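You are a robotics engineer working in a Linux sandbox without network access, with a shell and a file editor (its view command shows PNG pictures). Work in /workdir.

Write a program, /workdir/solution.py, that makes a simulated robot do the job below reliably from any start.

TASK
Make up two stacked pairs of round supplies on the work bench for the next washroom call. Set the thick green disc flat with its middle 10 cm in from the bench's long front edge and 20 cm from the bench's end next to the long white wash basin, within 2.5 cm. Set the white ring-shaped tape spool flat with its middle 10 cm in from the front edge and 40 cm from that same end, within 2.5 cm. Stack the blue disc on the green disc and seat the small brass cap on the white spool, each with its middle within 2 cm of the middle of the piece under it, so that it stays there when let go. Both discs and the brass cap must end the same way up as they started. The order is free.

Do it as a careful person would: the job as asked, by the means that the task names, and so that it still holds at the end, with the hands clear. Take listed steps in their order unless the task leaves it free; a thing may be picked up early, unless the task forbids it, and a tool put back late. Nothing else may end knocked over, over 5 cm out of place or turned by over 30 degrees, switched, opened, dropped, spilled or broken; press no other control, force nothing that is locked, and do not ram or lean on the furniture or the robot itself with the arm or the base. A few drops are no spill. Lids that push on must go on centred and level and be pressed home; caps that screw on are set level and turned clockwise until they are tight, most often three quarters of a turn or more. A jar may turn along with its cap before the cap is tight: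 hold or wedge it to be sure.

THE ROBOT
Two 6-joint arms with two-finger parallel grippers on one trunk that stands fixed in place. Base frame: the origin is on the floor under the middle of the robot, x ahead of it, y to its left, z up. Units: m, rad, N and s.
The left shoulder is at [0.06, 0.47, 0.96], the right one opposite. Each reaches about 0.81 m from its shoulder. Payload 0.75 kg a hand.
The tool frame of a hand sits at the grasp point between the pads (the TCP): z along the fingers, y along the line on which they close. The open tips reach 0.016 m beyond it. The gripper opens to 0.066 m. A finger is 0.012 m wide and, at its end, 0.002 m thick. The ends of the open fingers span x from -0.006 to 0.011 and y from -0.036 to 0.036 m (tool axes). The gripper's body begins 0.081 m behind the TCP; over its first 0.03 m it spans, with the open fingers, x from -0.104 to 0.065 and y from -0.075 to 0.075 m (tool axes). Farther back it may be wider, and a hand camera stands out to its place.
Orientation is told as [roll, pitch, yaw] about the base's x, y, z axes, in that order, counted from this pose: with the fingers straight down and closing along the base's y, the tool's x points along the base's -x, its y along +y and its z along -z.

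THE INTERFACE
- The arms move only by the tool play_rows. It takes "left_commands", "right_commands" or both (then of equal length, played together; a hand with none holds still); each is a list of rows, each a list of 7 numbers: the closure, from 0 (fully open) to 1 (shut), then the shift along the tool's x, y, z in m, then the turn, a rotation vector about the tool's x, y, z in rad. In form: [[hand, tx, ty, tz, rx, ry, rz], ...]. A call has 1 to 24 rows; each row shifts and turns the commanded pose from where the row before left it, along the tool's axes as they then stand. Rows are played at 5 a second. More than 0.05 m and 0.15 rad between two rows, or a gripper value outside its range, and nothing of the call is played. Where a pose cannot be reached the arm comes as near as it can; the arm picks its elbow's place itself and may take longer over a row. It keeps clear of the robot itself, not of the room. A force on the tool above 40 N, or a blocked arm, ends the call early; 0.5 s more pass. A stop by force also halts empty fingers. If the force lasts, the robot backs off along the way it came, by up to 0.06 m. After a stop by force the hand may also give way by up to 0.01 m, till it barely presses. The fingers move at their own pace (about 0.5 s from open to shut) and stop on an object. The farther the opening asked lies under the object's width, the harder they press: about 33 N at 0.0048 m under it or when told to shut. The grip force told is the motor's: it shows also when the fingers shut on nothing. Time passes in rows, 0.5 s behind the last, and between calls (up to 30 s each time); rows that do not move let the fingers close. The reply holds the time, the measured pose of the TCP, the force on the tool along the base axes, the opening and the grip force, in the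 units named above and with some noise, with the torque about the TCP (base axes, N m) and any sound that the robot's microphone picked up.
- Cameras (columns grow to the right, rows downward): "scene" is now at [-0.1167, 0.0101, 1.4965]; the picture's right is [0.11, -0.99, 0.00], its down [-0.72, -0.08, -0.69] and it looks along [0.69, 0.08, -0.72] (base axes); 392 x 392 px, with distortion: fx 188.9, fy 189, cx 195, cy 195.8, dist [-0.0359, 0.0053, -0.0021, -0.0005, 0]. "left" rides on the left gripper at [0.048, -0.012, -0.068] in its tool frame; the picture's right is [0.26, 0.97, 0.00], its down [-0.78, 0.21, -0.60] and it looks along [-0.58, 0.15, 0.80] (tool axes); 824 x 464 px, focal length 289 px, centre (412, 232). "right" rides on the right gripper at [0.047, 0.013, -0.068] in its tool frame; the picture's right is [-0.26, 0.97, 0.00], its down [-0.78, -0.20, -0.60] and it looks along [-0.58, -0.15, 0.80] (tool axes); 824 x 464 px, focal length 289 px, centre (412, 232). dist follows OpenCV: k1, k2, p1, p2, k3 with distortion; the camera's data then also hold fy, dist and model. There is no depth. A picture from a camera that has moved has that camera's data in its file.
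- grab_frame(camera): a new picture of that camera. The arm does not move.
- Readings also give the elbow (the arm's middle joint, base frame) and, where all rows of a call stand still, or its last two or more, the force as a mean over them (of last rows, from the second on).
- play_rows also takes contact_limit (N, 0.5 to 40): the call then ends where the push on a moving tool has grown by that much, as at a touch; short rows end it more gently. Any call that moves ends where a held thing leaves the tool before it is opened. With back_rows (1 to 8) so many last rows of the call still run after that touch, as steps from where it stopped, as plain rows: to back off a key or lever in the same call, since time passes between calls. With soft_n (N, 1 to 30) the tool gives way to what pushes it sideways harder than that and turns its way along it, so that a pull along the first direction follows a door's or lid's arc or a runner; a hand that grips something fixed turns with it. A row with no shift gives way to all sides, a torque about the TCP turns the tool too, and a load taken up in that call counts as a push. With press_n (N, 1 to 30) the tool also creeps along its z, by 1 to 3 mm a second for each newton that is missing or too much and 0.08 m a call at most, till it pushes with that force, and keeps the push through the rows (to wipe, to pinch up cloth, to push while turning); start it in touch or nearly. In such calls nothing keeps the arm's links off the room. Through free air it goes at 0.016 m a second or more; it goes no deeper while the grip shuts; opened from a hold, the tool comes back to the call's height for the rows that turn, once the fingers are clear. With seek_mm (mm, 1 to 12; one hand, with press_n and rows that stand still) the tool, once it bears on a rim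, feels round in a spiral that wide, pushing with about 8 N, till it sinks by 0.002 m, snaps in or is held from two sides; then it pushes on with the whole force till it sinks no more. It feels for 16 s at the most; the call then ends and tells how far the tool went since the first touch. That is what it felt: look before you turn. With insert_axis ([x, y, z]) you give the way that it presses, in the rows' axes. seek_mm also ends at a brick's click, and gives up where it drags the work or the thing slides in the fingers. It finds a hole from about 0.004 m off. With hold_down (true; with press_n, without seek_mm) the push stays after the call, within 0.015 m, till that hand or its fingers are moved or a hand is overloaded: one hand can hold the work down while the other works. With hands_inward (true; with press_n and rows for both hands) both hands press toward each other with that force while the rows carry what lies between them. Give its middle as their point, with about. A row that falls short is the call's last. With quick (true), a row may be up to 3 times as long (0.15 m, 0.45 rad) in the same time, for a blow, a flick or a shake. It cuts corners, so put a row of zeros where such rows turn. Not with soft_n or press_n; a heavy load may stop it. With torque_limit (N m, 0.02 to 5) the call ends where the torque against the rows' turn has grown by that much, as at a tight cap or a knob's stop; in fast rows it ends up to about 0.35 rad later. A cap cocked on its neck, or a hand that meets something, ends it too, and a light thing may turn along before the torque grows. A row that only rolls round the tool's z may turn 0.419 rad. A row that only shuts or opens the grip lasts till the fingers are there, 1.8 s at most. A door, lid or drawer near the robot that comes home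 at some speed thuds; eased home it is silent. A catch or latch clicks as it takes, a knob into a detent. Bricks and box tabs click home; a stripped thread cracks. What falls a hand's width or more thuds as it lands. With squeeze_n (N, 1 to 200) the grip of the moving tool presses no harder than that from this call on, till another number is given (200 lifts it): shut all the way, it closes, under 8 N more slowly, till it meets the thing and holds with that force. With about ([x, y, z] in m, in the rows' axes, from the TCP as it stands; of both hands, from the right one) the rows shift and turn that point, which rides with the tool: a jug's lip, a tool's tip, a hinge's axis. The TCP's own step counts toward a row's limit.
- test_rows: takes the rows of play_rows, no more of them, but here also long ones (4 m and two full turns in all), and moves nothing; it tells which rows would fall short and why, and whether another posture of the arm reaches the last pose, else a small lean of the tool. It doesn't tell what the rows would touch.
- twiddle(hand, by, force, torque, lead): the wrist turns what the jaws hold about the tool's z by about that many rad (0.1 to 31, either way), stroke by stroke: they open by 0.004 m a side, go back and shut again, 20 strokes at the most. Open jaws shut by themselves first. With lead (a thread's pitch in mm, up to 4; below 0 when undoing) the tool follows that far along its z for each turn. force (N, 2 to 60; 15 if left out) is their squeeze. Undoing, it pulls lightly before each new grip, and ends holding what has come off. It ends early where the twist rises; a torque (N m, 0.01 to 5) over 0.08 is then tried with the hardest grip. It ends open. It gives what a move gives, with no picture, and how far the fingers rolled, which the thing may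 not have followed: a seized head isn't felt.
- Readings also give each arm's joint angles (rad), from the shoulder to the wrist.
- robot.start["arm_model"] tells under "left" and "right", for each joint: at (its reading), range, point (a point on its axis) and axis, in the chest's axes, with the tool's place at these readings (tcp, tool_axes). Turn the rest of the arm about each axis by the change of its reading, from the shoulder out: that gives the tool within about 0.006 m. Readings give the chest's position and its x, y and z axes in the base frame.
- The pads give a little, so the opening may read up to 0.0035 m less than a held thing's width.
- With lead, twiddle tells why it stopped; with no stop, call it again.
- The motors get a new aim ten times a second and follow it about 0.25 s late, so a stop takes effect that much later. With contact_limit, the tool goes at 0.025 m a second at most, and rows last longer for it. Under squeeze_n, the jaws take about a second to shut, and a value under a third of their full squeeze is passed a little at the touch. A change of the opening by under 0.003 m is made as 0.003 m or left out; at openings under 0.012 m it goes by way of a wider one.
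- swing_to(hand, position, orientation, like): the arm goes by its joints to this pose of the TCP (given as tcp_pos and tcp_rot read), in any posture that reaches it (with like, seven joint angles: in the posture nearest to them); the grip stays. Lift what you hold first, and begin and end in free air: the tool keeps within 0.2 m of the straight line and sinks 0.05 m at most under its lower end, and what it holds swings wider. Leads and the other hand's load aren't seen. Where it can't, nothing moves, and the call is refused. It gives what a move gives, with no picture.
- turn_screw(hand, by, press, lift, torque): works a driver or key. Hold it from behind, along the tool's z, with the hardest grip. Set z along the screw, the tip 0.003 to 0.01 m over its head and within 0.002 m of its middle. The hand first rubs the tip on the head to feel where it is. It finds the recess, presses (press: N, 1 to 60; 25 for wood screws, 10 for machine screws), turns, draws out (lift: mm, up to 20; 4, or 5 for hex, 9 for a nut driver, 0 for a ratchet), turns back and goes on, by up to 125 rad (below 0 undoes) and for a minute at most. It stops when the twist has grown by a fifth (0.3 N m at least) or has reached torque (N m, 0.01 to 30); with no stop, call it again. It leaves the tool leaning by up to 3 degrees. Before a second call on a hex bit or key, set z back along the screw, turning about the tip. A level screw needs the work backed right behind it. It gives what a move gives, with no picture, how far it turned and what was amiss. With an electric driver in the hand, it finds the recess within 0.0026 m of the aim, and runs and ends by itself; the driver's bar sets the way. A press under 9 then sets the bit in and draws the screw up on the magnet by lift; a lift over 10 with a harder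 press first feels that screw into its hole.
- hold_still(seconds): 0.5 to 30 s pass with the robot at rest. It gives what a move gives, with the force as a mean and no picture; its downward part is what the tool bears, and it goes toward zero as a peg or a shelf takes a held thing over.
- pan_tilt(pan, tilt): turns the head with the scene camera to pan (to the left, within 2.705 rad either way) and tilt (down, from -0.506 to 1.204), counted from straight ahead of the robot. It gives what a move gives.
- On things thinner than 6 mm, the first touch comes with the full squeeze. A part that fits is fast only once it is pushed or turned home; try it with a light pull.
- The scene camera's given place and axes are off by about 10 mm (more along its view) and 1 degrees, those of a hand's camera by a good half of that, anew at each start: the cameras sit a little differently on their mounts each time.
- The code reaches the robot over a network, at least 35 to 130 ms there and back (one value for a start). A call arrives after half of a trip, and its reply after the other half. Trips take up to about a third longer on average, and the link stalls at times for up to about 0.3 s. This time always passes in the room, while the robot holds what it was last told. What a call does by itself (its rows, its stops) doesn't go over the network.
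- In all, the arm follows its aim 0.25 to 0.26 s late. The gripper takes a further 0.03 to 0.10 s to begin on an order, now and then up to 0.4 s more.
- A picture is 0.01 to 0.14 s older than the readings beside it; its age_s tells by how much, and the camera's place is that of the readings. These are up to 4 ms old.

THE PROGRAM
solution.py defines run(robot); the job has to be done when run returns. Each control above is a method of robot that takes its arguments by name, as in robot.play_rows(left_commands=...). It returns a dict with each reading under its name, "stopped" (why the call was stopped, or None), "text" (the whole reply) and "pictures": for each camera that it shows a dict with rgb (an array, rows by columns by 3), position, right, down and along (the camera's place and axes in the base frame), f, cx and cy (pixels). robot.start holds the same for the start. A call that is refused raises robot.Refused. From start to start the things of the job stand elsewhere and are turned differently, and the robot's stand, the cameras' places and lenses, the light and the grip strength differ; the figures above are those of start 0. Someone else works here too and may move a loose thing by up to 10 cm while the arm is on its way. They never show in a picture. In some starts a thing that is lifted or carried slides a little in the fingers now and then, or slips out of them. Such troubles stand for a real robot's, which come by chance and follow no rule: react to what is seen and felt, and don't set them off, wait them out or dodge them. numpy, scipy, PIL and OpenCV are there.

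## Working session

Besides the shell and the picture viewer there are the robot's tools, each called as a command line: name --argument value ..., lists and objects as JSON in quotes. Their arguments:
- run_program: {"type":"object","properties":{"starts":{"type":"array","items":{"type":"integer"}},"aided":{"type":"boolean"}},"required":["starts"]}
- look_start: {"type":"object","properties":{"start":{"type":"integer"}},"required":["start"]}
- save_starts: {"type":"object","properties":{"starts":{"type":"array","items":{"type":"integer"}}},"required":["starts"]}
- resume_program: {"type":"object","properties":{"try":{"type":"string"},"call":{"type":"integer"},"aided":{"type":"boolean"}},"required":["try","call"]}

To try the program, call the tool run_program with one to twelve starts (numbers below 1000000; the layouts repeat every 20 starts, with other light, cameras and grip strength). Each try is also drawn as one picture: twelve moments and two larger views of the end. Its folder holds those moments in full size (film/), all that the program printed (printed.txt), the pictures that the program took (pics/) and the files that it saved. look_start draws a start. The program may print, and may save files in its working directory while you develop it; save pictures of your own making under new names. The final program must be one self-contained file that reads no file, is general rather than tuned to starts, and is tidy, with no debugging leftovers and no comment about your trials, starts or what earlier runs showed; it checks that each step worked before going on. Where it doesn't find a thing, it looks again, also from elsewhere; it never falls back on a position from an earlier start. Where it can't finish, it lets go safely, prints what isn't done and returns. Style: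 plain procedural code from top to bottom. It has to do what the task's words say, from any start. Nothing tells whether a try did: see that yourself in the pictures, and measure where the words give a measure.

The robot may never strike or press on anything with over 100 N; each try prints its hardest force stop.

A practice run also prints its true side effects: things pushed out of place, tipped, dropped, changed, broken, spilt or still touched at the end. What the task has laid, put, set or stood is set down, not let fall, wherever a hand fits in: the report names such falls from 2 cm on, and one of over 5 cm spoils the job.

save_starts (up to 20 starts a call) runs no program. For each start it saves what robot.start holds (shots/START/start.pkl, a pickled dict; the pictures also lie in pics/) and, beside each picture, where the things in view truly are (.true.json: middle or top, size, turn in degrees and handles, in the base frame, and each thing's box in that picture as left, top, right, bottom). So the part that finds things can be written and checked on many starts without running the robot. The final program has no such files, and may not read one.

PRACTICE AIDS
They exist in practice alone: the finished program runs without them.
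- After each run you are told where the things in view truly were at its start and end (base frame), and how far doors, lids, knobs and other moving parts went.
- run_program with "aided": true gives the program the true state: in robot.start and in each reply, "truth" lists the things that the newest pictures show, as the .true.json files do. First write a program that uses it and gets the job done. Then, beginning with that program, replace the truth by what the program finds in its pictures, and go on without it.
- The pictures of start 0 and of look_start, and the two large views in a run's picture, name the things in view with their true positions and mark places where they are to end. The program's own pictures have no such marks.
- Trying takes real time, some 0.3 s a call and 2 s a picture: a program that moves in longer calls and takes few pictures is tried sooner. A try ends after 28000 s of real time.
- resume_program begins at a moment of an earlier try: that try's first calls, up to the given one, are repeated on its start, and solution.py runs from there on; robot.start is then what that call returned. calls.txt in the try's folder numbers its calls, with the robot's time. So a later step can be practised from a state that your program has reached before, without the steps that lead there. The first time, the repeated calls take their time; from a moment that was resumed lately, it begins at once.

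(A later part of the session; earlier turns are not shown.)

View /workdir/pics/a.png

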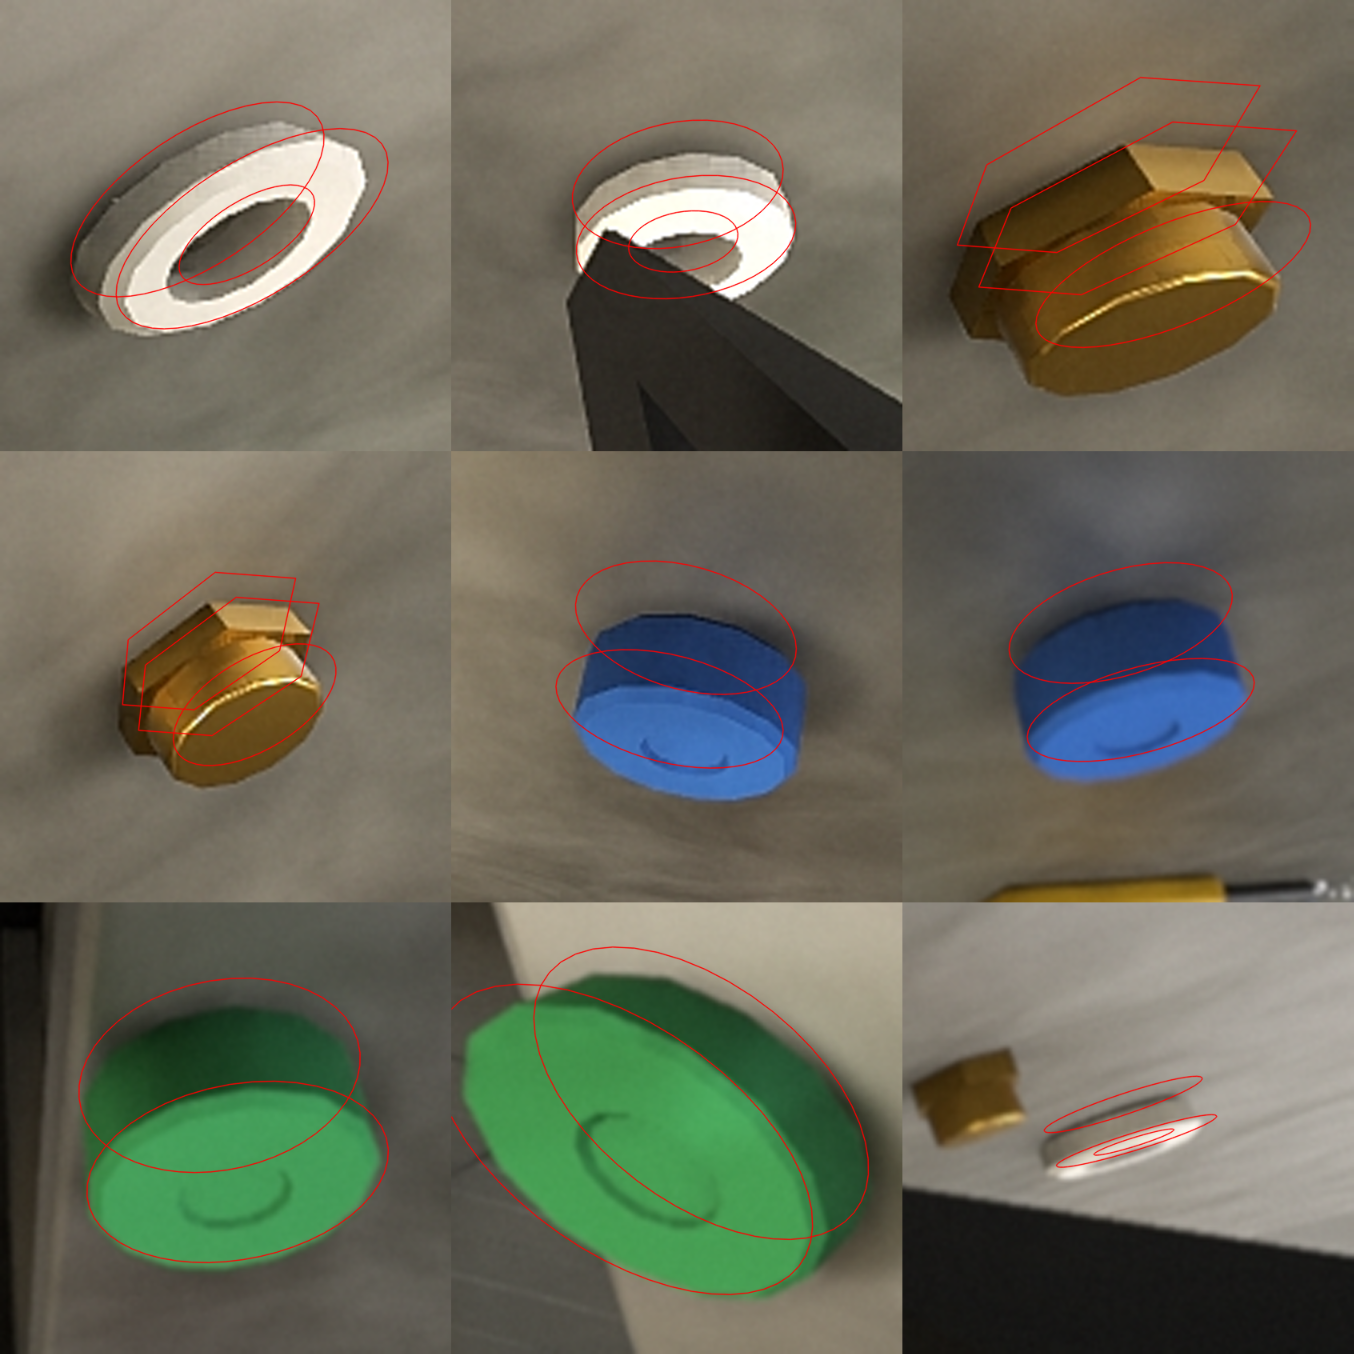

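```bash
cd /workdir; cat > dev/p_head.py <<'EOF'
"""Stack the blue disc on the green disc and the brass cap on the white spool, at their places on the bench.

A piece's place is the middle of its underside, in the base frame. Units: m, rad, N, pixels.
"""
from types import SimpleNamespace

import cv2
import numpy as np
from scipy import ndimage
from scipy.spatial.transform import Rotation

HANDS = ("left", "right")
UP = np.array([0.0, 0.0, 1.0])
FINGERS_DOWN = np.diag([-1.0, 1.0, -1.0])
JOINTS = [0, 1, 3, 4, 5, 6]
SHOULDER, ELBOW = 1, 2
FULL_OPENING = 0.066
TIP = 0.016

# The pieces: rings of their outline as (radius, height, corners), one list for each convex part.
PIECES = {
    "green": SimpleNamespace(
        label="green disc", radius=0.026, height=0.022, width=0.052, tip_gap=0.006, hole=0,
        parts=[[(0.0240, 0, 32), (0.0258, 0.002, 32), (0.0258, 0.020, 32), (0.0240, 0.022, 32)]]),
    "blue": SimpleNamespace(
        label="blue disc", radius=0.022, height=0.018, width=0.044, tip_gap=0.005, hole=0,
        parts=[[(0.0200, 0, 32), (0.0218, 0.002, 32), (0.0218, 0.016, 32), (0.0200, 0.018, 32)]]),
    "spool": SimpleNamespace(
        label="white spool", radius=0.022, height=0.0145, width=0.044, tip_gap=0.0035, hole=0.012,
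        parts=[[(0.0218, 0.003, 32), (0.0218, 0.0115, 32), (0.0190, 0.0145, 32)]]),
    "cap": SimpleNamespace(
        label="brass cap", radius=0.0133, height=0.019, width=0.021, tip_gap=0.009, hole=0,
        parts=[[(0.0133, 0, 6), (0.0133, 0.008, 6)], [(0.0105, 0.008, 24), (0.0105, 0.019, 24)]]),
}


class Trouble(Exception):
    """A step did not work out."""


# ---------------------------------------------------------------- geometry

def turn(vector):
    return cv2.Rodrigues(np.asarray(vector, float))[0]


def turn_vector(matrix):
    return Rotation.from_matrix(matrix).as_rotvec()


def tool_axes(tilt, yaw):
    """The tool's axes with the fingers leaning by tilt from straight down, toward the bearing yaw."""
    return turn([0, 0, yaw]) @ turn([0, -tilt, 0]) @ FINGERS_DOWN


def flat_distance(a, b):
    return float(np.hypot(a[0] - b[0], a[1] - b[1]))


def circle(radius, height, corners, yaw=0.0):
    angles = yaw + np.arange(corners) * 2 * np.pi / corners
    return np.c_[radius * np.cos(angles), radius * np.sin(angles), np.full(corners, height)]


def read_pose(reading, hand):
    axes = Rotation.from_euler("xyz", reading[hand + "_tcp_rot"]).as_matrix() @ FINGERS_DOWN
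    return np.array(reading[hand + "_tcp_pos"]), axes


def camera_axes(picture):
    return Rotation.from_matrix(np.c_[picture["right"], picture["down"], picture["along"]]).as_matrix()

EOF
cat > dev/p_arm.py <<'EOF'

# ---------------------------------------------------------------- the arms

def describe_arm(start, hand):
    """All that is kept about one arm: its chain, its hand camera and what is learnt about both."""
    model = start["arm_model"][hand]
    chest = np.array(start["chest axes"]).T
    points = np.array(model["point"])[JOINTS] @ chest.T + start["chest position"]
    spins = np.array(model["axis"])[JOINTS] @ chest.T
    tcp = chest @ model["tcp"] + start["chest position"]
    position, axes = read_pose(start, hand)
    picture = start["pictures"][hand]
    eye = axes.T @ (np.array(picture["position"]) - position)
    upper, fore = points[2] - points[1], points[4] - points[2]
    bend = np.arccos(upper @ fore / np.linalg.norm(upper) / np.linalg.norm(fore))
    at = np.array(model["at"])[JOINTS]
    return SimpleNamespace(
        hand=hand, points=points, spins=spins / np.linalg.norm(spins, axis=1)[:, None], at=at, tcp=tcp,
        axes=chest @ Rotation.from_matrix(np.array(model["tool_axes"]).T).as_matrix(),
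        shoulder=points[1], reach=np.linalg.norm(upper) + np.linalg.norm(fore),
        hand_length=np.linalg.norm(tcp - points[4]), straight=at[ELBOW] - bend,
        aim=(position, axes), closure=0.0, held=None,
        lag_rising=np.array([-0.003, 0.010, -0.008, -0.002, 0.000, -0.002]),
        lag_falling=np.array([0.003, 0.046, 0.015, 0.002, 0.008, 0.002]),
        mount=axes.T @ camera_axes(picture), given_eye=eye, eye=eye.copy(), eye_known=False,
        twist=np.eye(3), twist_known=False)


def forward(arm, joints):
    """The tool's position, axes and Jacobian at these joint angles."""
    rotation, shift = np.eye(3), np.zeros(3)
    spins, points = [], []
    for spin, point, angle in zip(arm.spins, arm.points, joints - arm.at):
        spins.append(rotation @ spin)
        points.append(rotation @ point + shift)
        step = turn(spin * angle)
        shift = shift + rotation @ (point - step @ point)
        rotation = rotation @ step
    position = rotation @ arm.tcp + shift
    spins = np.array(spins)
    return position, rotation @ arm.axes, np.c_[np.cross(spins, position - np.array(points)), spins].T


def inverse(arm, position, axes, joints, still_shoulder=False):
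    """The joint angles near the given ones for this pose; with a still shoulder the tool's pitch gives way."""
    joints = joints.copy()
    for _ in range(30):
        now, now_axes, jacobian = forward(arm, joints)
        error = np.r_[position - now, turn_vector(axes @ now_axes.T)]
        weights = np.r_[np.ones(3), np.full(3, 0.02 if still_shoulder else 0.3)]
        jacobian = jacobian * weights[:, None]
        if still_shoulder:
            jacobian[:, SHOULDER] = 0
        step = np.linalg.solve(jacobian.T @ jacobian + 1e-6 * np.eye(6), jacobian.T @ (error * weights))
        step *= min(1.0, 0.2 / max(np.abs(step).max(), 1e-9))
        joints += step
        joints[ELBOW] = max(joints[ELBOW], arm.straight + 0.1)
        if np.abs(step).max() < 1e-4:
            break
    return joints


def joints_of(job, arm, pose):
    return inverse(arm, *pose, np.array(job.reading[arm.hand + "_joint angles"])[JOINTS])


def tcp_of(job, arm):
    return read_pose(job.reading, arm.hand)[0]


def opening_of(job, arm):
    return job.reading[arm.hand + "_opening"]


def rows_between(start, end, closure):
    shift, spin = end[0] - start[0], turn_vector(start[1].T @ end[1])
    count = int(max(np.linalg.norm(shift) / 0.045, np.linalg.norm(spin) / 0.14)) + 1
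    return [[float(closure), *((start[1] @ turn(spin * i / count)).T @ shift / count).tolist(),
             *(spin / count).tolist()] for i in range(count)]


def play(job, arm, rows, end, **options):
    """Play rows that lead the commanded pose to end. Tells why the robot stopped early, if it did."""
    for first in range(0, len(rows), 24):
        job.reading = job.robot.play_rows(**{arm.hand + "_commands": rows[first:first + 24]}, **options)
        if job.reading["stopped"]:
            arm.aim = read_pose(job.reading, arm.hand)
            return job.reading["stopped"]
    arm.aim = end
    return None


def move_once(job, arm, route, step, trim):
    """Go along straight lines through the route's poses (as they are read), leading each joint by its friction lag."""
    pose = read_pose(job.reading, arm.hand)
    first = joints = joints_of(job, arm, pose)
    lag = joints - joints_of(job, arm, arm.aim)
    if trim:
        end = forward(arm, inverse(arm, *route[-1], joints, still_shoulder=True))[:2]
        trim = np.linalg.norm(turn_vector(end[1].T @ route[-1][1])) < 0.025
        route = [end] if trim else route
    path = []
    for position, axes in route:
        spin = turn_vector(pose[1].T @ axes)
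        count = int(max(np.linalg.norm(position - pose[0]) / step, np.linalg.norm(spin) / (5 * step))) + 1
        for share in np.arange(1, count + 1) / count:
            joints = inverse(arm, pose[0] + share * (position - pose[0]), pose[1] @ turn(spin * share), joints, trim)
            path.append(joints)
        pose = position, axes
    rows, aim, joints = [], arm.aim, first
    for index, ahead in enumerate(path):
        pull = np.clip((ahead - joints) / 0.003, -1, 1)
        lag = lag + np.abs(pull) * (np.where(pull > 0, arm.lag_rising, arm.lag_falling) - lag)
        for target in ([joints, ahead] if index == 0 and len(path) > 1 else [ahead]):
            command = target - lag
            command[ELBOW] = max(command[ELBOW], arm.straight + 0.08)
            following = forward(arm, command)[:2]
            rows += rows_between(aim, following, arm.closure)
            aim = following
        joints = ahead
    stopped = play(job, arm, rows + [[float(arm.closure), 0, 0, 0, 0, 0, 0]], aim)
    if not stopped:
        learn_lag(job, arm, first, pull)
    return stopped


def learn_lag(job, arm, before, pull):
    joints = joints_of(job, arm, read_pose(job.reading, arm.hand))
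    lag = joints - joints_of(job, arm, arm.aim)
    slid = np.abs(joints - before) > 0.004
    rising = np.where(slid, pull > 0.9, lag < arm.lag_rising)
    falling = np.where(slid, pull < -0.9, lag > arm.lag_falling)
    surprise = np.clip(rising * (lag - arm.lag_rising) + falling * (lag - arm.lag_falling), -0.02, 0.02)
    arm.lag_rising = arm.lag_rising + surprise * np.where(rising, 0.6, 0.2)
    arm.lag_falling = np.maximum(arm.lag_falling + surprise * np.where(falling, 0.6, 0.2), arm.lag_rising + 0.002)

EOF
cat > dev/p_see.py <<'EOF'

# ---------------------------------------------------------------- pictures

def camera_rays(picture, pixels):
    """Unit rays through these pixels, in the camera's axes."""
    matrix = np.array([[picture["f"], 0, picture["cx"]], [0, picture.get("fy", picture["f"]), picture["cy"]], [0, 0, 1]])
    flat = cv2.undistortPoints(np.array(pixels, float).reshape(-1, 1, 2), matrix,
                               np.array(picture.get("dist", np.zeros(5)), float)).reshape(-1, 2)
    rays = np.c_[flat, np.ones(len(flat))]
    return rays / np.linalg.norm(rays, axis=1)[:, None]


def square_to_room(picture, guess, doubt, hidden=None):
    """The camera's axes, near the guess, in which the picture's straight lines run along the room's three axes."""
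    grey = cv2.cvtColor(picture["rgb"], cv2.COLOR_RGB2GRAY)
    lines = cv2.createLineSegmentDetector().detect((255 * (grey / 255) ** 0.7).astype(np.uint8))[0]
    if lines is None:
        return guess
    lines = lines.reshape(-1, 4)
    length = np.hypot(*(lines[:, 2:] - lines[:, :2]).T)
    keep = length > picture["f"] / 16
    if hidden is not None:
        keep &= sample(hidden, (lines[:, :2] + lines[:, 2:]) / 2) < 0.5
    if keep.sum() < 6:
        return guess
    ends = camera_rays(picture, lines[keep, :2]), camera_rays(picture, lines[keep, 2:])
    normals, middles = np.cross(*ends), ends[0] + ends[1]
    normals /= np.linalg.norm(normals, axis=1)[:, None]
    middles /= np.linalg.norm(middles, axis=1)[:, None]
    noise = 0.003 + 0.35 / np.minimum(length[keep], 200)
    axes, each = guess, np.arange(len(noise))
    for slack in np.r_[1.5 * doubt * 0.7 ** np.arange(10), 0, 0, 0]:
        across = np.sqrt(1 - np.minimum((middles @ axes.T) ** 2, 0.98))
        errors = normals @ axes.T / across
        nearest = np.abs(errors).argmin(axis=1)
        errors = errors[each, nearest]
        slopes = np.cross(normals @ axes.T, np.eye(3)[nearest]) / across[each, nearest][:, None]
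        weights = 1 / noise ** 2 / (1 + (errors / (1.5 * noise + slack)) ** 2) ** 2
        axes = turn(-np.linalg.solve((slopes.T * weights) @ slopes + np.eye(3) / doubt ** 2,
                                     slopes.T @ (weights * errors) + turn_vector(axes @ guess.T) / doubt ** 2)) @ axes
    return axes


def sample(image, pixels):
    return ndimage.map_coordinates(image, [pixels[..., 1], pixels[..., 0]], order=1, mode="nearest")


def project(view, points):
    seen = (points - view.position) @ view.axes
    return seen[..., :2] / np.maximum(seen[..., 2:], 0.005) * view.focal + view.centre


def likeness_maps(rgb):
    """For each piece, how much each pixel looks like it, once the colour cast is taken out."""
    image = cv2.GaussianBlur(rgb.astype(np.float32), (0, 0), 0.7)
    few = image[::4, ::4].reshape(-1, 3)
    few = few[few.mean(axis=1) >= np.median(few.mean(axis=1))]
    cast = np.median(few / (few.mean(axis=1)[:, None] + 1), axis=0)
    red, green, blue = cv2.split(image / (cast / cast.mean()))
    return {"green": (green - np.maximum(red, blue)) / (green + 12),
            "blue": (blue - np.maximum(red, green)) / (blue + 12),
            "cap": 0.7 * np.minimum(1.5 * (green - blue), red - blue) / (np.maximum(red, green) + 12),
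            "spool": np.minimum(np.minimum(red, green), blue) / (np.median(few) + 60)}


def nearest_edges(image, pixels, normals, span):
    """How far out along each normal the image falls most steeply, and by how much it falls there."""
    steps = np.arange(-span - 1.5, span + 1.51, 0.5)
    profiles = sample(image, pixels[:, None] + steps[None, :, None] * normals[:, None])
    falls = profiles[:, :-4] - profiles[:, 4:]
    steps = steps[2:-2]
    best = (falls * (1 - 0.5 * (steps / (span + 1)) ** 2))[:, 1:-1].argmax(axis=1) + 1
    before, peak, after = (falls[np.arange(len(best)), best + k] for k in (-1, 0, 1))
    fine = np.clip(0.5 * (before - after) / np.minimum(before - 2 * peak + after, -1e-6), -1, 1)
    return steps[best] + 0.5 * fine, peak


def border_points(view, corners, spacing):
    """Points along the closed line through the corners, with their outward normals in the picture."""
    pixels = project(view, corners)
    sides = np.roll(pixels, -1, axis=0) - pixels
    lengths = np.linalg.norm(sides, axis=1) + 1e-9
    walked = np.r_[0, np.cumsum(lengths)]
    count = int(np.clip(walked[-1] / spacing, 16, 120))
    stops = (np.arange(count) + 0.5) * walked[-1] / count
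    side = np.searchsorted(walked, stops) - 1
    share = ((stops - walked[side]) / lengths[side])[:, None]
    points = corners[side] * (1 - share) + np.roll(corners, -1, axis=0)[side] * share
    normals = (sides[:, ::-1] * [1, -1] / lengths[:, None])[side]
    outward = np.sign(np.sum(normals * (project(view, points) - pixels.mean(axis=0))))
    return points, normals * outward


# ---------------------------------------------------------------- the fingers in the picture

def finger_outline(side, opening, back):
    """The corners of a finger's outline as its camera sees it, from the tip to so far back (tool axes)."""
    inner = opening / 2
    return np.array([[-0.0052 - 0.33 * back, side * (inner + 0.08 * back), TIP - back],
                     [-0.0052, side * inner, TIP], [0.0052, side * inner, TIP],
                     [0.0052, side * (inner + 0.0008), TIP],
                     [0.0052 + 0.23 * back, side * (inner + 0.0008 + 0.32 * back), TIP - back]])


def tool_view(arm, picture, eye):
    return SimpleNamespace(position=eye, axes=arm.mount, focal=picture["f"],
                           centre=np.array([picture["cx"], picture["cy"]]))


def finger_mask(arm, picture, opening):
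    """The pixels that the fingers hide, with a margin."""
    mask = np.zeros(picture["rgb"].shape[:2], np.uint8)
    view = tool_view(arm, picture, arm.eye)
    for side in (-1, 1):
        corners = project(view, finger_outline(side, opening, 0.03))
        for end, root in ((0, 1), (4, 3)):
            way = corners[end] - corners[root]
            corners[end] = corners[root] + 1500 * way / np.linalg.norm(way)
        cv2.fillPoly(mask, [np.round(corners).astype(np.int32)], 1)
    margin = 9 if arm.eye_known else 61
    return cv2.dilate(mask, np.ones((margin, margin), np.uint8)).astype(np.float32)


def find_eye(arm, picture, opening):
    """The camera's true place on the hand, from where it sees the fingertips; None if they are not clear."""
    dark = -np.log(cv2.GaussianBlur(picture["rgb"].mean(axis=2).astype(np.float32), (0, 0), 0.7) + 60)
    view = tool_view(arm, picture, arm.given_eye.copy())
    fingers = []
    for side in (-1, 1):
        corners = finger_outline(side, opening, 0.02)
        points, normals = border_points(view, corners, 3)
        keep = points[:, 2] > TIP - 0.019
        fingers.append((points[keep], normals[keep]))
    grid = np.mgrid[-45:46:1.5, -45:46:1.5].reshape(2, -1).T
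    targets = []
    for points, normals in fingers:
        pixels = project(view, points) + grid[:, None]
        contrast = sample(dark, pixels - 3 * normals) - sample(dark, pixels + 3 * normals)
        targets.append(pixels[np.minimum(contrast, 0.3).mean(axis=1).argmax()])
    points, normals = (np.vstack(part) for part in zip(*fingers))
    targets, strength = np.vstack(targets), np.ones(len(points))
    for span in (6, 4, 3, 2, 2):
        view.position = view.position - fit_shift(view, points, normals, targets, strength, span / 3)[0][:3]
        pixels = project(view, points)
        offsets, fall = nearest_edges(dark, pixels, normals, span)
        targets, strength = pixels + offsets[:, None] * normals, np.clip(fall / 0.15, 0, 1)
    good = np.mean((np.abs(offsets) < 1.2) & (fall > 0.04))
    return view.position if good > 0.75 and np.linalg.norm(view.position - arm.given_eye) < 0.02 else None


def fit_shift(view, points, normals, targets, strength, slack, middle=None):
    """The shift of the points (and their turn about the upright through middle) that lays them on the targets' edges."""
    change = np.zeros(4)
    for _ in range(4):
        sweep = np.zeros_like(points) if middle is None else np.cross(UP, points - middle)
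        moved = points + change[:3] + change[3] * sweep
        pixels = project(view, moved)
        slopes = np.stack([np.sum((project(view, moved + 1e-5 * way) - pixels) * normals, axis=1) / 1e-5
                           for way in (*np.eye(3), sweep)], axis=1)
        errors = np.sum((targets - pixels) * normals, axis=1)
        weights = strength / (1 + (errors / (slack if change.any() else 4 * slack)) ** 2)
        stiffness = (slopes.T * weights) @ slopes + np.diag([1e3, 1e3, 1e3, 3])
        change += np.linalg.solve(stiffness, slopes.T @ (weights * errors))
    return change, stiffness


# ---------------------------------------------------------------- the pieces in the picture

def hulls(view, name, place, yaw):
    """For each convex part of a piece, the corners on its silhouette."""
    found = []
    for part in PIECES[name].parts:
        corners = place + np.vstack([circle(*ring, yaw) for ring in part])
        found.append(corners[cv2.convexHull(project(view, corners).astype(np.float32), returnPoints=False)[:, 0]])
    return found


def outline(view, name, place, yaw):
    """Points on the edges of a piece, with the normals that lead off it."""
    piece, parts = PIECES[name], hulls(view, name, place, yaw)
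    edges = []
    for part in parts:
        points, normals = border_points(view, part, 3)
        for other in parts:
            if other is not part:
                shape = project(view, other).astype(np.float32)
                free = [cv2.pointPolygonTest(shape, tuple(pixel), False) < 0 for pixel in project(view, points)]
                points, normals = points[free], normals[free]
        edges.append((points, normals))
    if piece.hole:
        points, normals = border_points(view, place + circle(piece.hole, piece.height, 24), 3)
        edges.append((points, -normals))
    return [np.vstack(part) for part in zip(*edges)]


def in_sight(view, pixels, hidden):
    size = np.array(hidden.shape[::-1])
    return (pixels > 3).all(axis=-1) & (pixels < size - 4).all(axis=-1) & (sample(hidden, pixels) < 0.5)


def fit_piece(view, name, place, yaw, hidden, spans=(7, 5, 3, 2, 1.5)):
    """Lay a piece's outline on the picture's edges, from a first guess. None if too little of it shows."""
    image = view.maps[name]
    for span in spans:
        points, normals = outline(view, name, place, yaw)
        pixels = project(view, points)
        size = np.ptp(pixels, axis=0).max()
        shown = in_sight(view, pixels, hidden)
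        if shown.mean() < 0.35 or not 8 < size < 400 or (place - view.position) @ view.axes[:, 2] < 0.03:
            return None
        points, normals, pixels = points[shown], normals[shown], pixels[shown]
        span *= np.clip(size / 60, 0.6, 2) if span > 2 else 1
        offsets, fall = nearest_edges(image, pixels, normals, span)
        change, stiffness = fit_shift(view, points, normals, pixels + offsets[:, None] * normals,
                                      np.clip(fall / 0.1, 0, 1), max(0.6, span / 4), place if name == "cap" else None)
        place, yaw = place + change[:3], yaw + np.clip(change[3], -0.2, 0.2)
    match = np.mean(np.clip(fall / 0.05, 0, 1) / (1 + (offsets / (0.8 + size / 150)) ** 4))
    doubt = float(np.sqrt(np.linalg.eigvalsh(np.linalg.inv(stiffness)[:3, :3])[-1]))
    return SimpleNamespace(place=place, yaw=yaw, match=float(match), shown=float(shown.mean()), doubt=doubt, size=size)

EOF
cat > dev/an8.py <<'EOF'
import pickle,sys,time
src=''.join(open(f'dev/{n}.py').read() for n in('p_head','p_arm','p_see')); exec(src)
np.set_printoptions(precision=1,suppress=True,linewidth=200)
eyes={h:[] for h in HANDS}
for i in range(20):
    s=pickle.load(open(f'shots/{i}/start.pkl','rb'))
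    out=[]
    for h in HANDS:
        a=describe_arm(s,h);t=time.time();e=find_eye(a,s['pictures'][h],s[h+'_opening'])
        out.append(None if e is None else (e-a.given_eye)*1e3)
        if e is not None: eyes[h].append(e-a.given_eye)
    print(i,*out,round(time.time()-t,2),a.straight,a.reach,a.hand_length)
for h in HANDS: print(np.mean(eyes[h],0)*1e3,np.std(eyes[h],0)*1e3)
T,V=pickle.load(open('dev/v0.pkl','rb'))
start,LOG=pickle.load(open('runs/003_start0/log.pkl','rb'))
arms={h:describe_arm(start,h) for h in HANDS}
for k,v in enumerate(V):
    if k in(11,12,13):continue
    a=arms[v['h']];p=v['p'];e=find_eye(a,p,.0659)
    if e is not None: a.eye=e;a.eye_known=True
    view=SimpleNamespace(position=v['C'],axes=v['R'],focal=p['f'],centre=np.array([p['cx'],p['cy']]),maps=likeness_maps(p['rgb']))
    hid=finger_mask(a,p,.0659)
    print(k,v['h'],None if e is None else e*1e3,end=' ')
    for n,(pos,yaw) in T.items():
        f=fit_piece(view,n,pos+[0,0,.004],yaw+np.pi/6,hid,(10,7,5,3,2,1.5,1.5))
        if f: print(' |',n,(f.place-pos)*1e3,'m%.2f s%.2f d%.1f'%(f.match,f.shown,f.doubt*1e3),end='')
    print()
EOF
python3 dev/an8.py
```

```text
0 None [-5.4  2.   8.9] 0.15 0.19624016465455574 0.6058171233001217 0.1998243729076871
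1 None None 0.12 0.19584958426354526 0.605874887102168 0.1997320705345038
2 None None 0.11 0.19601825024954378 0.6057904934806704 0.1997278398220939
3 None None 0.11 0.19589136252708883 0.6058695478470689 0.19973647641009393
4 None [ 0.2 -7.1 -8.5] 0.13 0.19616637816712923 0.6058167003238627 0.1997222821855989
5 None None 0.14 0.19586660224644548 0.6058941013254306 0.1997539486714513
6 [ 1.  -1.6 -3.4] None 0.14 0.19575979625474282 0.6059195187791833 0.19974356059708157
7 None None 0.14 0.1959789601677513 0.6058758783385336 0.19973434857329872
8 None None 0.14 0.19571383720631585 0.6059080622807689 0.19972601234704307
9 [-2.6 -2.5 -0.5] None 0.14 0.19567622555013786 0.6059447069091711 0.19982817621194865
10 None None 0.13 0.19569419960074974 0.6058662227154875 0.19971452125703829
11 None None 0.14 0.1957285665913131 0.6058640881295873 0.1997274643311332
12 [-0.  -2.  -9.1] None 0.14 0.1958863968941782 0.6058265671228267 0.19974043158302426
13 None None 0.14 0.1959146555717095 0.6057925877064445 0.19974015620300292
14 None None 0.14 0.19580957981639413 0.6058549540329827 0.19971714998967915
15 [ 2.9 -1.1 -2. ] None 0.15 0.1956971812878705 0.6058788399529984 0.1997425593335301
16 None [-5.6 -4.3  1.3] 0.14 0.1960139827876448 0.605907268786589 0.19981025999682797
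17 None [-12.2  -3.1   9.2] 0.14 0.19585827331422534 0.6058573285666764 0.1997207050050445
18 [ -2.9  -6.4 -11.7] [ 2.8 -0.5 -1.8] 0.14 0.1958202442897381 0.6059225436067107 0.19974065685283005
19 None [-1.6  5.7 -3. ] 0.14 0.19582046498400074 0.6058352247920291 0.19964623715296814
[-0.3 -2.7 -5.3] [2.2 1.9 4.3]
[-3.6 -1.2  1. ] [4.8 4.2 6.4]
0 left None  | blue [-10.8   2.4  12.8] m1.00 s1.00 d5.8 | cap [ 7.3 -5.3 -9.2] m0.88 s0.60 d17.7
1 left [ 46.   -8.5 -69.8]  | cap [  8.5  -5.8 -11.1] m0.96 s1.00 d6.0
2 left [ 46.   -8.5 -69.8]  | spool [ 25.4  19.4 -30.6] m0.64 s0.70 d4.5 | cap [  8.1  -4.6 -10. ] m0.87 s1.00 d3.4
3 left [ 46.1  -8.5 -69.8]  | spool [ 32.9  39.7 -33.5] m0.56 s1.00 d2.7 | blue [-1.  -0.7  5.1] m0.99 s1.00 d2.0 | cap [ 4.9 -1.6 -4. ] m0.88 s1.00 d2.9
4 left [ 46.   -8.5 -69.8]  | blue [-0.7 -0.1  7.2] m0.99 s1.00 d1.3 | cap [ 6.5  1.5 -2.1] m0.86 s1.00 d1.3
5 left [ 46.   -8.5 -69.8]  | blue [0.1 0.2 7.4] m1.00 s1.00 d1.0 | cap [7.8 1.7 1.5] m0.90 s1.00 d0.6
6 left [ 46.   -8.5 -69.8]  | green [ 6.4 -4.7  6.2] m1.00 s0.75 d2.6 | blue [2.2 3.6 8.3] m1.00 s1.00 d0.7
7 left [ 46.   -8.6 -69.8]  | cap [ 9.2 -5.7 -5.3] m0.99 s0.63 d3.0
8 left [ 46.   -8.5 -69.8]  | spool [ 1.3 -0.2  4.9] m0.97 s0.57 d1.7 | cap [10.5 -3.8 -3.6] m1.00 s0.55 d4.1
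9 left [ 46.   -8.5 -69.8]  | spool [ 26.9  28.2 -34. ] m0.58 s1.00 d5.4 | blue [-2.7  0.6  5.3] m1.00 s1.00 d2.7 | cap [  7.6   0.1 -11.5] m0.96 s0.50 d14.6
10 left [ 46.1  -8.5 -70. ]  | spool [-0.2 -2.7  4.1] m0.99 s0.61 d10.3
14 left [ 46.1  -8.5 -70. ]  | spool [-1.3 -2.5  4.6] m0.99 s0.59 d10.7
15 right [ 42.8  13.  -58.8] 
16 right [ 42.9  13.  -59.3]  | green [1.  1.4 6.1] m0.91 s1.00 d2.5 | blue [ -5.5 -10.5  12. ] m0.97 s1.00 d6.0
17 right [ 42.9  13.  -59.1]  | green [0.9 3.  5.5] m0.87 s0.83 d1.7 | blue [-1.  -5.3  6.8] m0.98 s1.00 d3.8
18 right [ 42.8  13.  -59.2]  | green [3.5 0.8 0.7] m0.96 s1.00 d0.7
19 right [ 42.8  12.9 -59.1]  | green [2.7 1.2 0.2] m0.92 s1.00 d0.6 | blue [ 0.3 -3.6  2.7] m0.98 s1.00 d2.3
20 right [ 42.8  12.9 -59.1]  | blue [ 2.6 -0.5  0.3] m0.99 s0.74 d2.4
21 right [ 42.9  12.9 -59.2]  | blue [ 0.1 -1.8  3.9] m0.97 s1.00 d1.3
22 right [ 42.8  12.9 -59.1]  | spool [ 92.6 452.8 -59. ] m0.52 s1.00 d27.3 | blue [ 1.1 -1.1  5.2] m0.95 s1.00 d0.9 | cap [14.9 36.  -5.5] m0.96 s1.00 d6.2
23 right [ 42.9  12.9 -59.3]  | green [3.4 0.2 1.1] m0.98 s1.00 d0.4
24 right [ 42.8  13.  -59.2]  | green [ 2.4 -0.2  2.1] m0.98 s1.00 d0.4
25 right [ 42.8  12.9 -58.9]  | green [1.  2.2 1.8] m0.88 s0.89 d1.9 | blue [-5.4 -5.5  7.8] m0.99 s1.00 d3.4 | cap [ 31.7  51.1 -32.8] m0.91 s1.00 d12.0
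26 right [ 42.8  13.  -58.9]  | green [-2.2 -4.1  7. ] m0.95 s1.00 d4.4
```

```bash
cd /workdir; ls -la . dev runs; cat dev/p_head.py
```

```text
.:
total 32
drwxr-xr-x  7 agent agent 4096 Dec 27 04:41 .
drwxr-xr-x 22 root  root  4096 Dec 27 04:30 ..
drwxr-xr-x  2 agent agent 4096 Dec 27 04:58 dev
drwxr-xr-x  2 agent agent 4096 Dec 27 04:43 pics
drwxr-xr-x  6 agent agent 4096 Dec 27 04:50 runs
drwxr-xr-x 22 agent agent 4096 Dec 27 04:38 shots
-rw-r--r--  1 agent agent  859 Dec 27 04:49 solution.py
drwxr-xr-x  3 agent agent 4096 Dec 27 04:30 start0

dev:
total 30348
drwxr-xr-x 2 agent agent     4096 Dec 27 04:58 .
drwxr-xr-x 7 agent agent     4096 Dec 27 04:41 ..
-rw-r--r-- 1 agent agent     1514 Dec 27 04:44 an1.py
-rw-r--r-- 1 agent agent      657 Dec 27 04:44 an2.py
-rw-r--r-- 1 agent agent      628 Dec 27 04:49 an3.py
-rw-r--r-- 1 agent agent     1062 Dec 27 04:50 an4.py
-rw-r--r-- 1 agent agent     1255 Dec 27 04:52 an5.py
-rw-r--r-- 1 agent agent     2911 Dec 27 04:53 an6.py
-rw-r--r-- 1 agent agent     1829 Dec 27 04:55 an7.py
-rw-r--r-- 1 agent agent     1399 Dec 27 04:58 an8.py
-rw-r--r-- 1 agent agent     2281 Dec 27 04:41 explore1.py
-rw-r--r-- 1 agent agent     3241 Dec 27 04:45 explore2.py
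-rw-r--r-- 1 agent agent      859 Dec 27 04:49 explore3.py
-rw-r--r-- 1 agent agent     1051 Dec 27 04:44 kin.py
-rw-r--r-- 1 agent agent      723 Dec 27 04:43 mont.py
-rw-r--r-- 1 agent agent     6450 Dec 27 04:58 p_arm.py
-rw-r--r-- 1 agent agent     2595 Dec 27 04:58 p_head.py
-rw-r--r-- 1 agent agent    11546 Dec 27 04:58 p_see.py
-rw-r--r-- 1 agent agent 30985793 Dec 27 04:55 v0.pkl
-rw-r--r-- 1 agent agent     2097 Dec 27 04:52 vis0.py

runs:
total 24
drwxr-xr-x 6 agent agent 4096 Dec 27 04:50 .
drwxr-xr-x 7 agent agent 4096 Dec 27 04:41 ..
drwxr-xr-x 3 agent agent 4096 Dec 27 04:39 002_start2
drwxr-xr-x 4 agent agent 4096 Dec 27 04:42 003_start0
drwxr-xr-x 4 agent agent 4096 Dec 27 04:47 004_start0
drwxr-xr-x 4 agent agent 4096 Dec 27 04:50 005_start0
"""Stack the blue disc on the green disc and the brass cap on the white spool, at their places on the bench.

A piece's place is the middle of its underside, in the base frame. Units: m, rad, N, pixels.
"""
from types import SimpleNamespace

import cv2
import numpy as np
from scipy import ndimage
from scipy.spatial.transform import Rotation

HANDS = ("left", "right")
UP = np.array([0.0, 0.0, 1.0])
FINGERS_DOWN = np.diag([-1.0, 1.0, -1.0])
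JOINTS = [0, 1, 3, 4, 5, 6]
SHOULDER, ELBOW = 1, 2
FULL_OPENING = 0.066
TIP = 0.016

# The pieces: rings of their outline as (radius, height, corners), one list for each convex part.
PIECES = {
    "green": SimpleNamespace(
        label="green disc", radius=0.026, height=0.022, width=0.052, tip_gap=0.006, hole=0,
        parts=[[(0.0240, 0, 32), (0.0258, 0.002, 32), (0.0258, 0.020, 32), (0.0240, 0.022, 32)]]),
    "blue": SimpleNamespace(
        label="blue disc", radius=0.022, height=0.018, width=0.044, tip_gap=0.005, hole=0,
        parts=[[(0.0200, 0, 32), (0.0218, 0.002, 32), (0.0218, 0.016, 32), (0.0200, 0.018, 32)]]),
    "spool": SimpleNamespace(
        label="white spool", radius=0.022, height=0.0145, width=0.044, tip_gap=0.0035, hole=0.012,
        parts=[[(0.0218, 0.003, 32), (0.0218, 0.0115, 32), (0.0190, 0.0145, 32)]]),
    "cap": SimpleNamespace(
        label="brass cap", radius=0.0133, height=0.019, width=0.021, tip_gap=0.009, hole=0,
        parts=[[(0.0133, 0, 6), (0.0133, 0.008, 6)], [(0.0105, 0.008, 24), (0.0105, 0.019, 24)]]),
}


class Trouble(Exception):
    """A step did not work out."""


# ---------------------------------------------------------------- geometry

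def turn(vector):
    return cv2.Rodrigues(np.asarray(vector, float))[0]


def turn_vector(matrix):
    return Rotation.from_matrix(matrix).as_rotvec()


def tool_axes(tilt, yaw):
    """The tool's axes with the fingers leaning by tilt from straight down, toward the bearing yaw."""
    return turn([0, 0, yaw]) @ turn([0, -tilt, 0]) @ FINGERS_DOWN


def flat_distance(a, b):
    return float(np.hypot(a[0] - b[0], a[1] - b[1]))


def circle(radius, height, corners, yaw=0.0):
    angles = yaw + np.arange(corners) * 2 * np.pi / corners
    return np.c_[radius * np.cos(angles), radius * np.sin(angles), np.full(corners, height)]


def read_pose(reading, hand):
    axes = Rotation.from_euler("xyz", reading[hand + "_tcp_rot"]).as_matrix() @ FINGERS_DOWN
    return np.array(reading[hand + "_tcp_pos"]), axes


def camera_axes(picture):
    return Rotation.from_matrix(np.c_[picture["right"], picture["down"], picture["along"]]).as_matrix()
```

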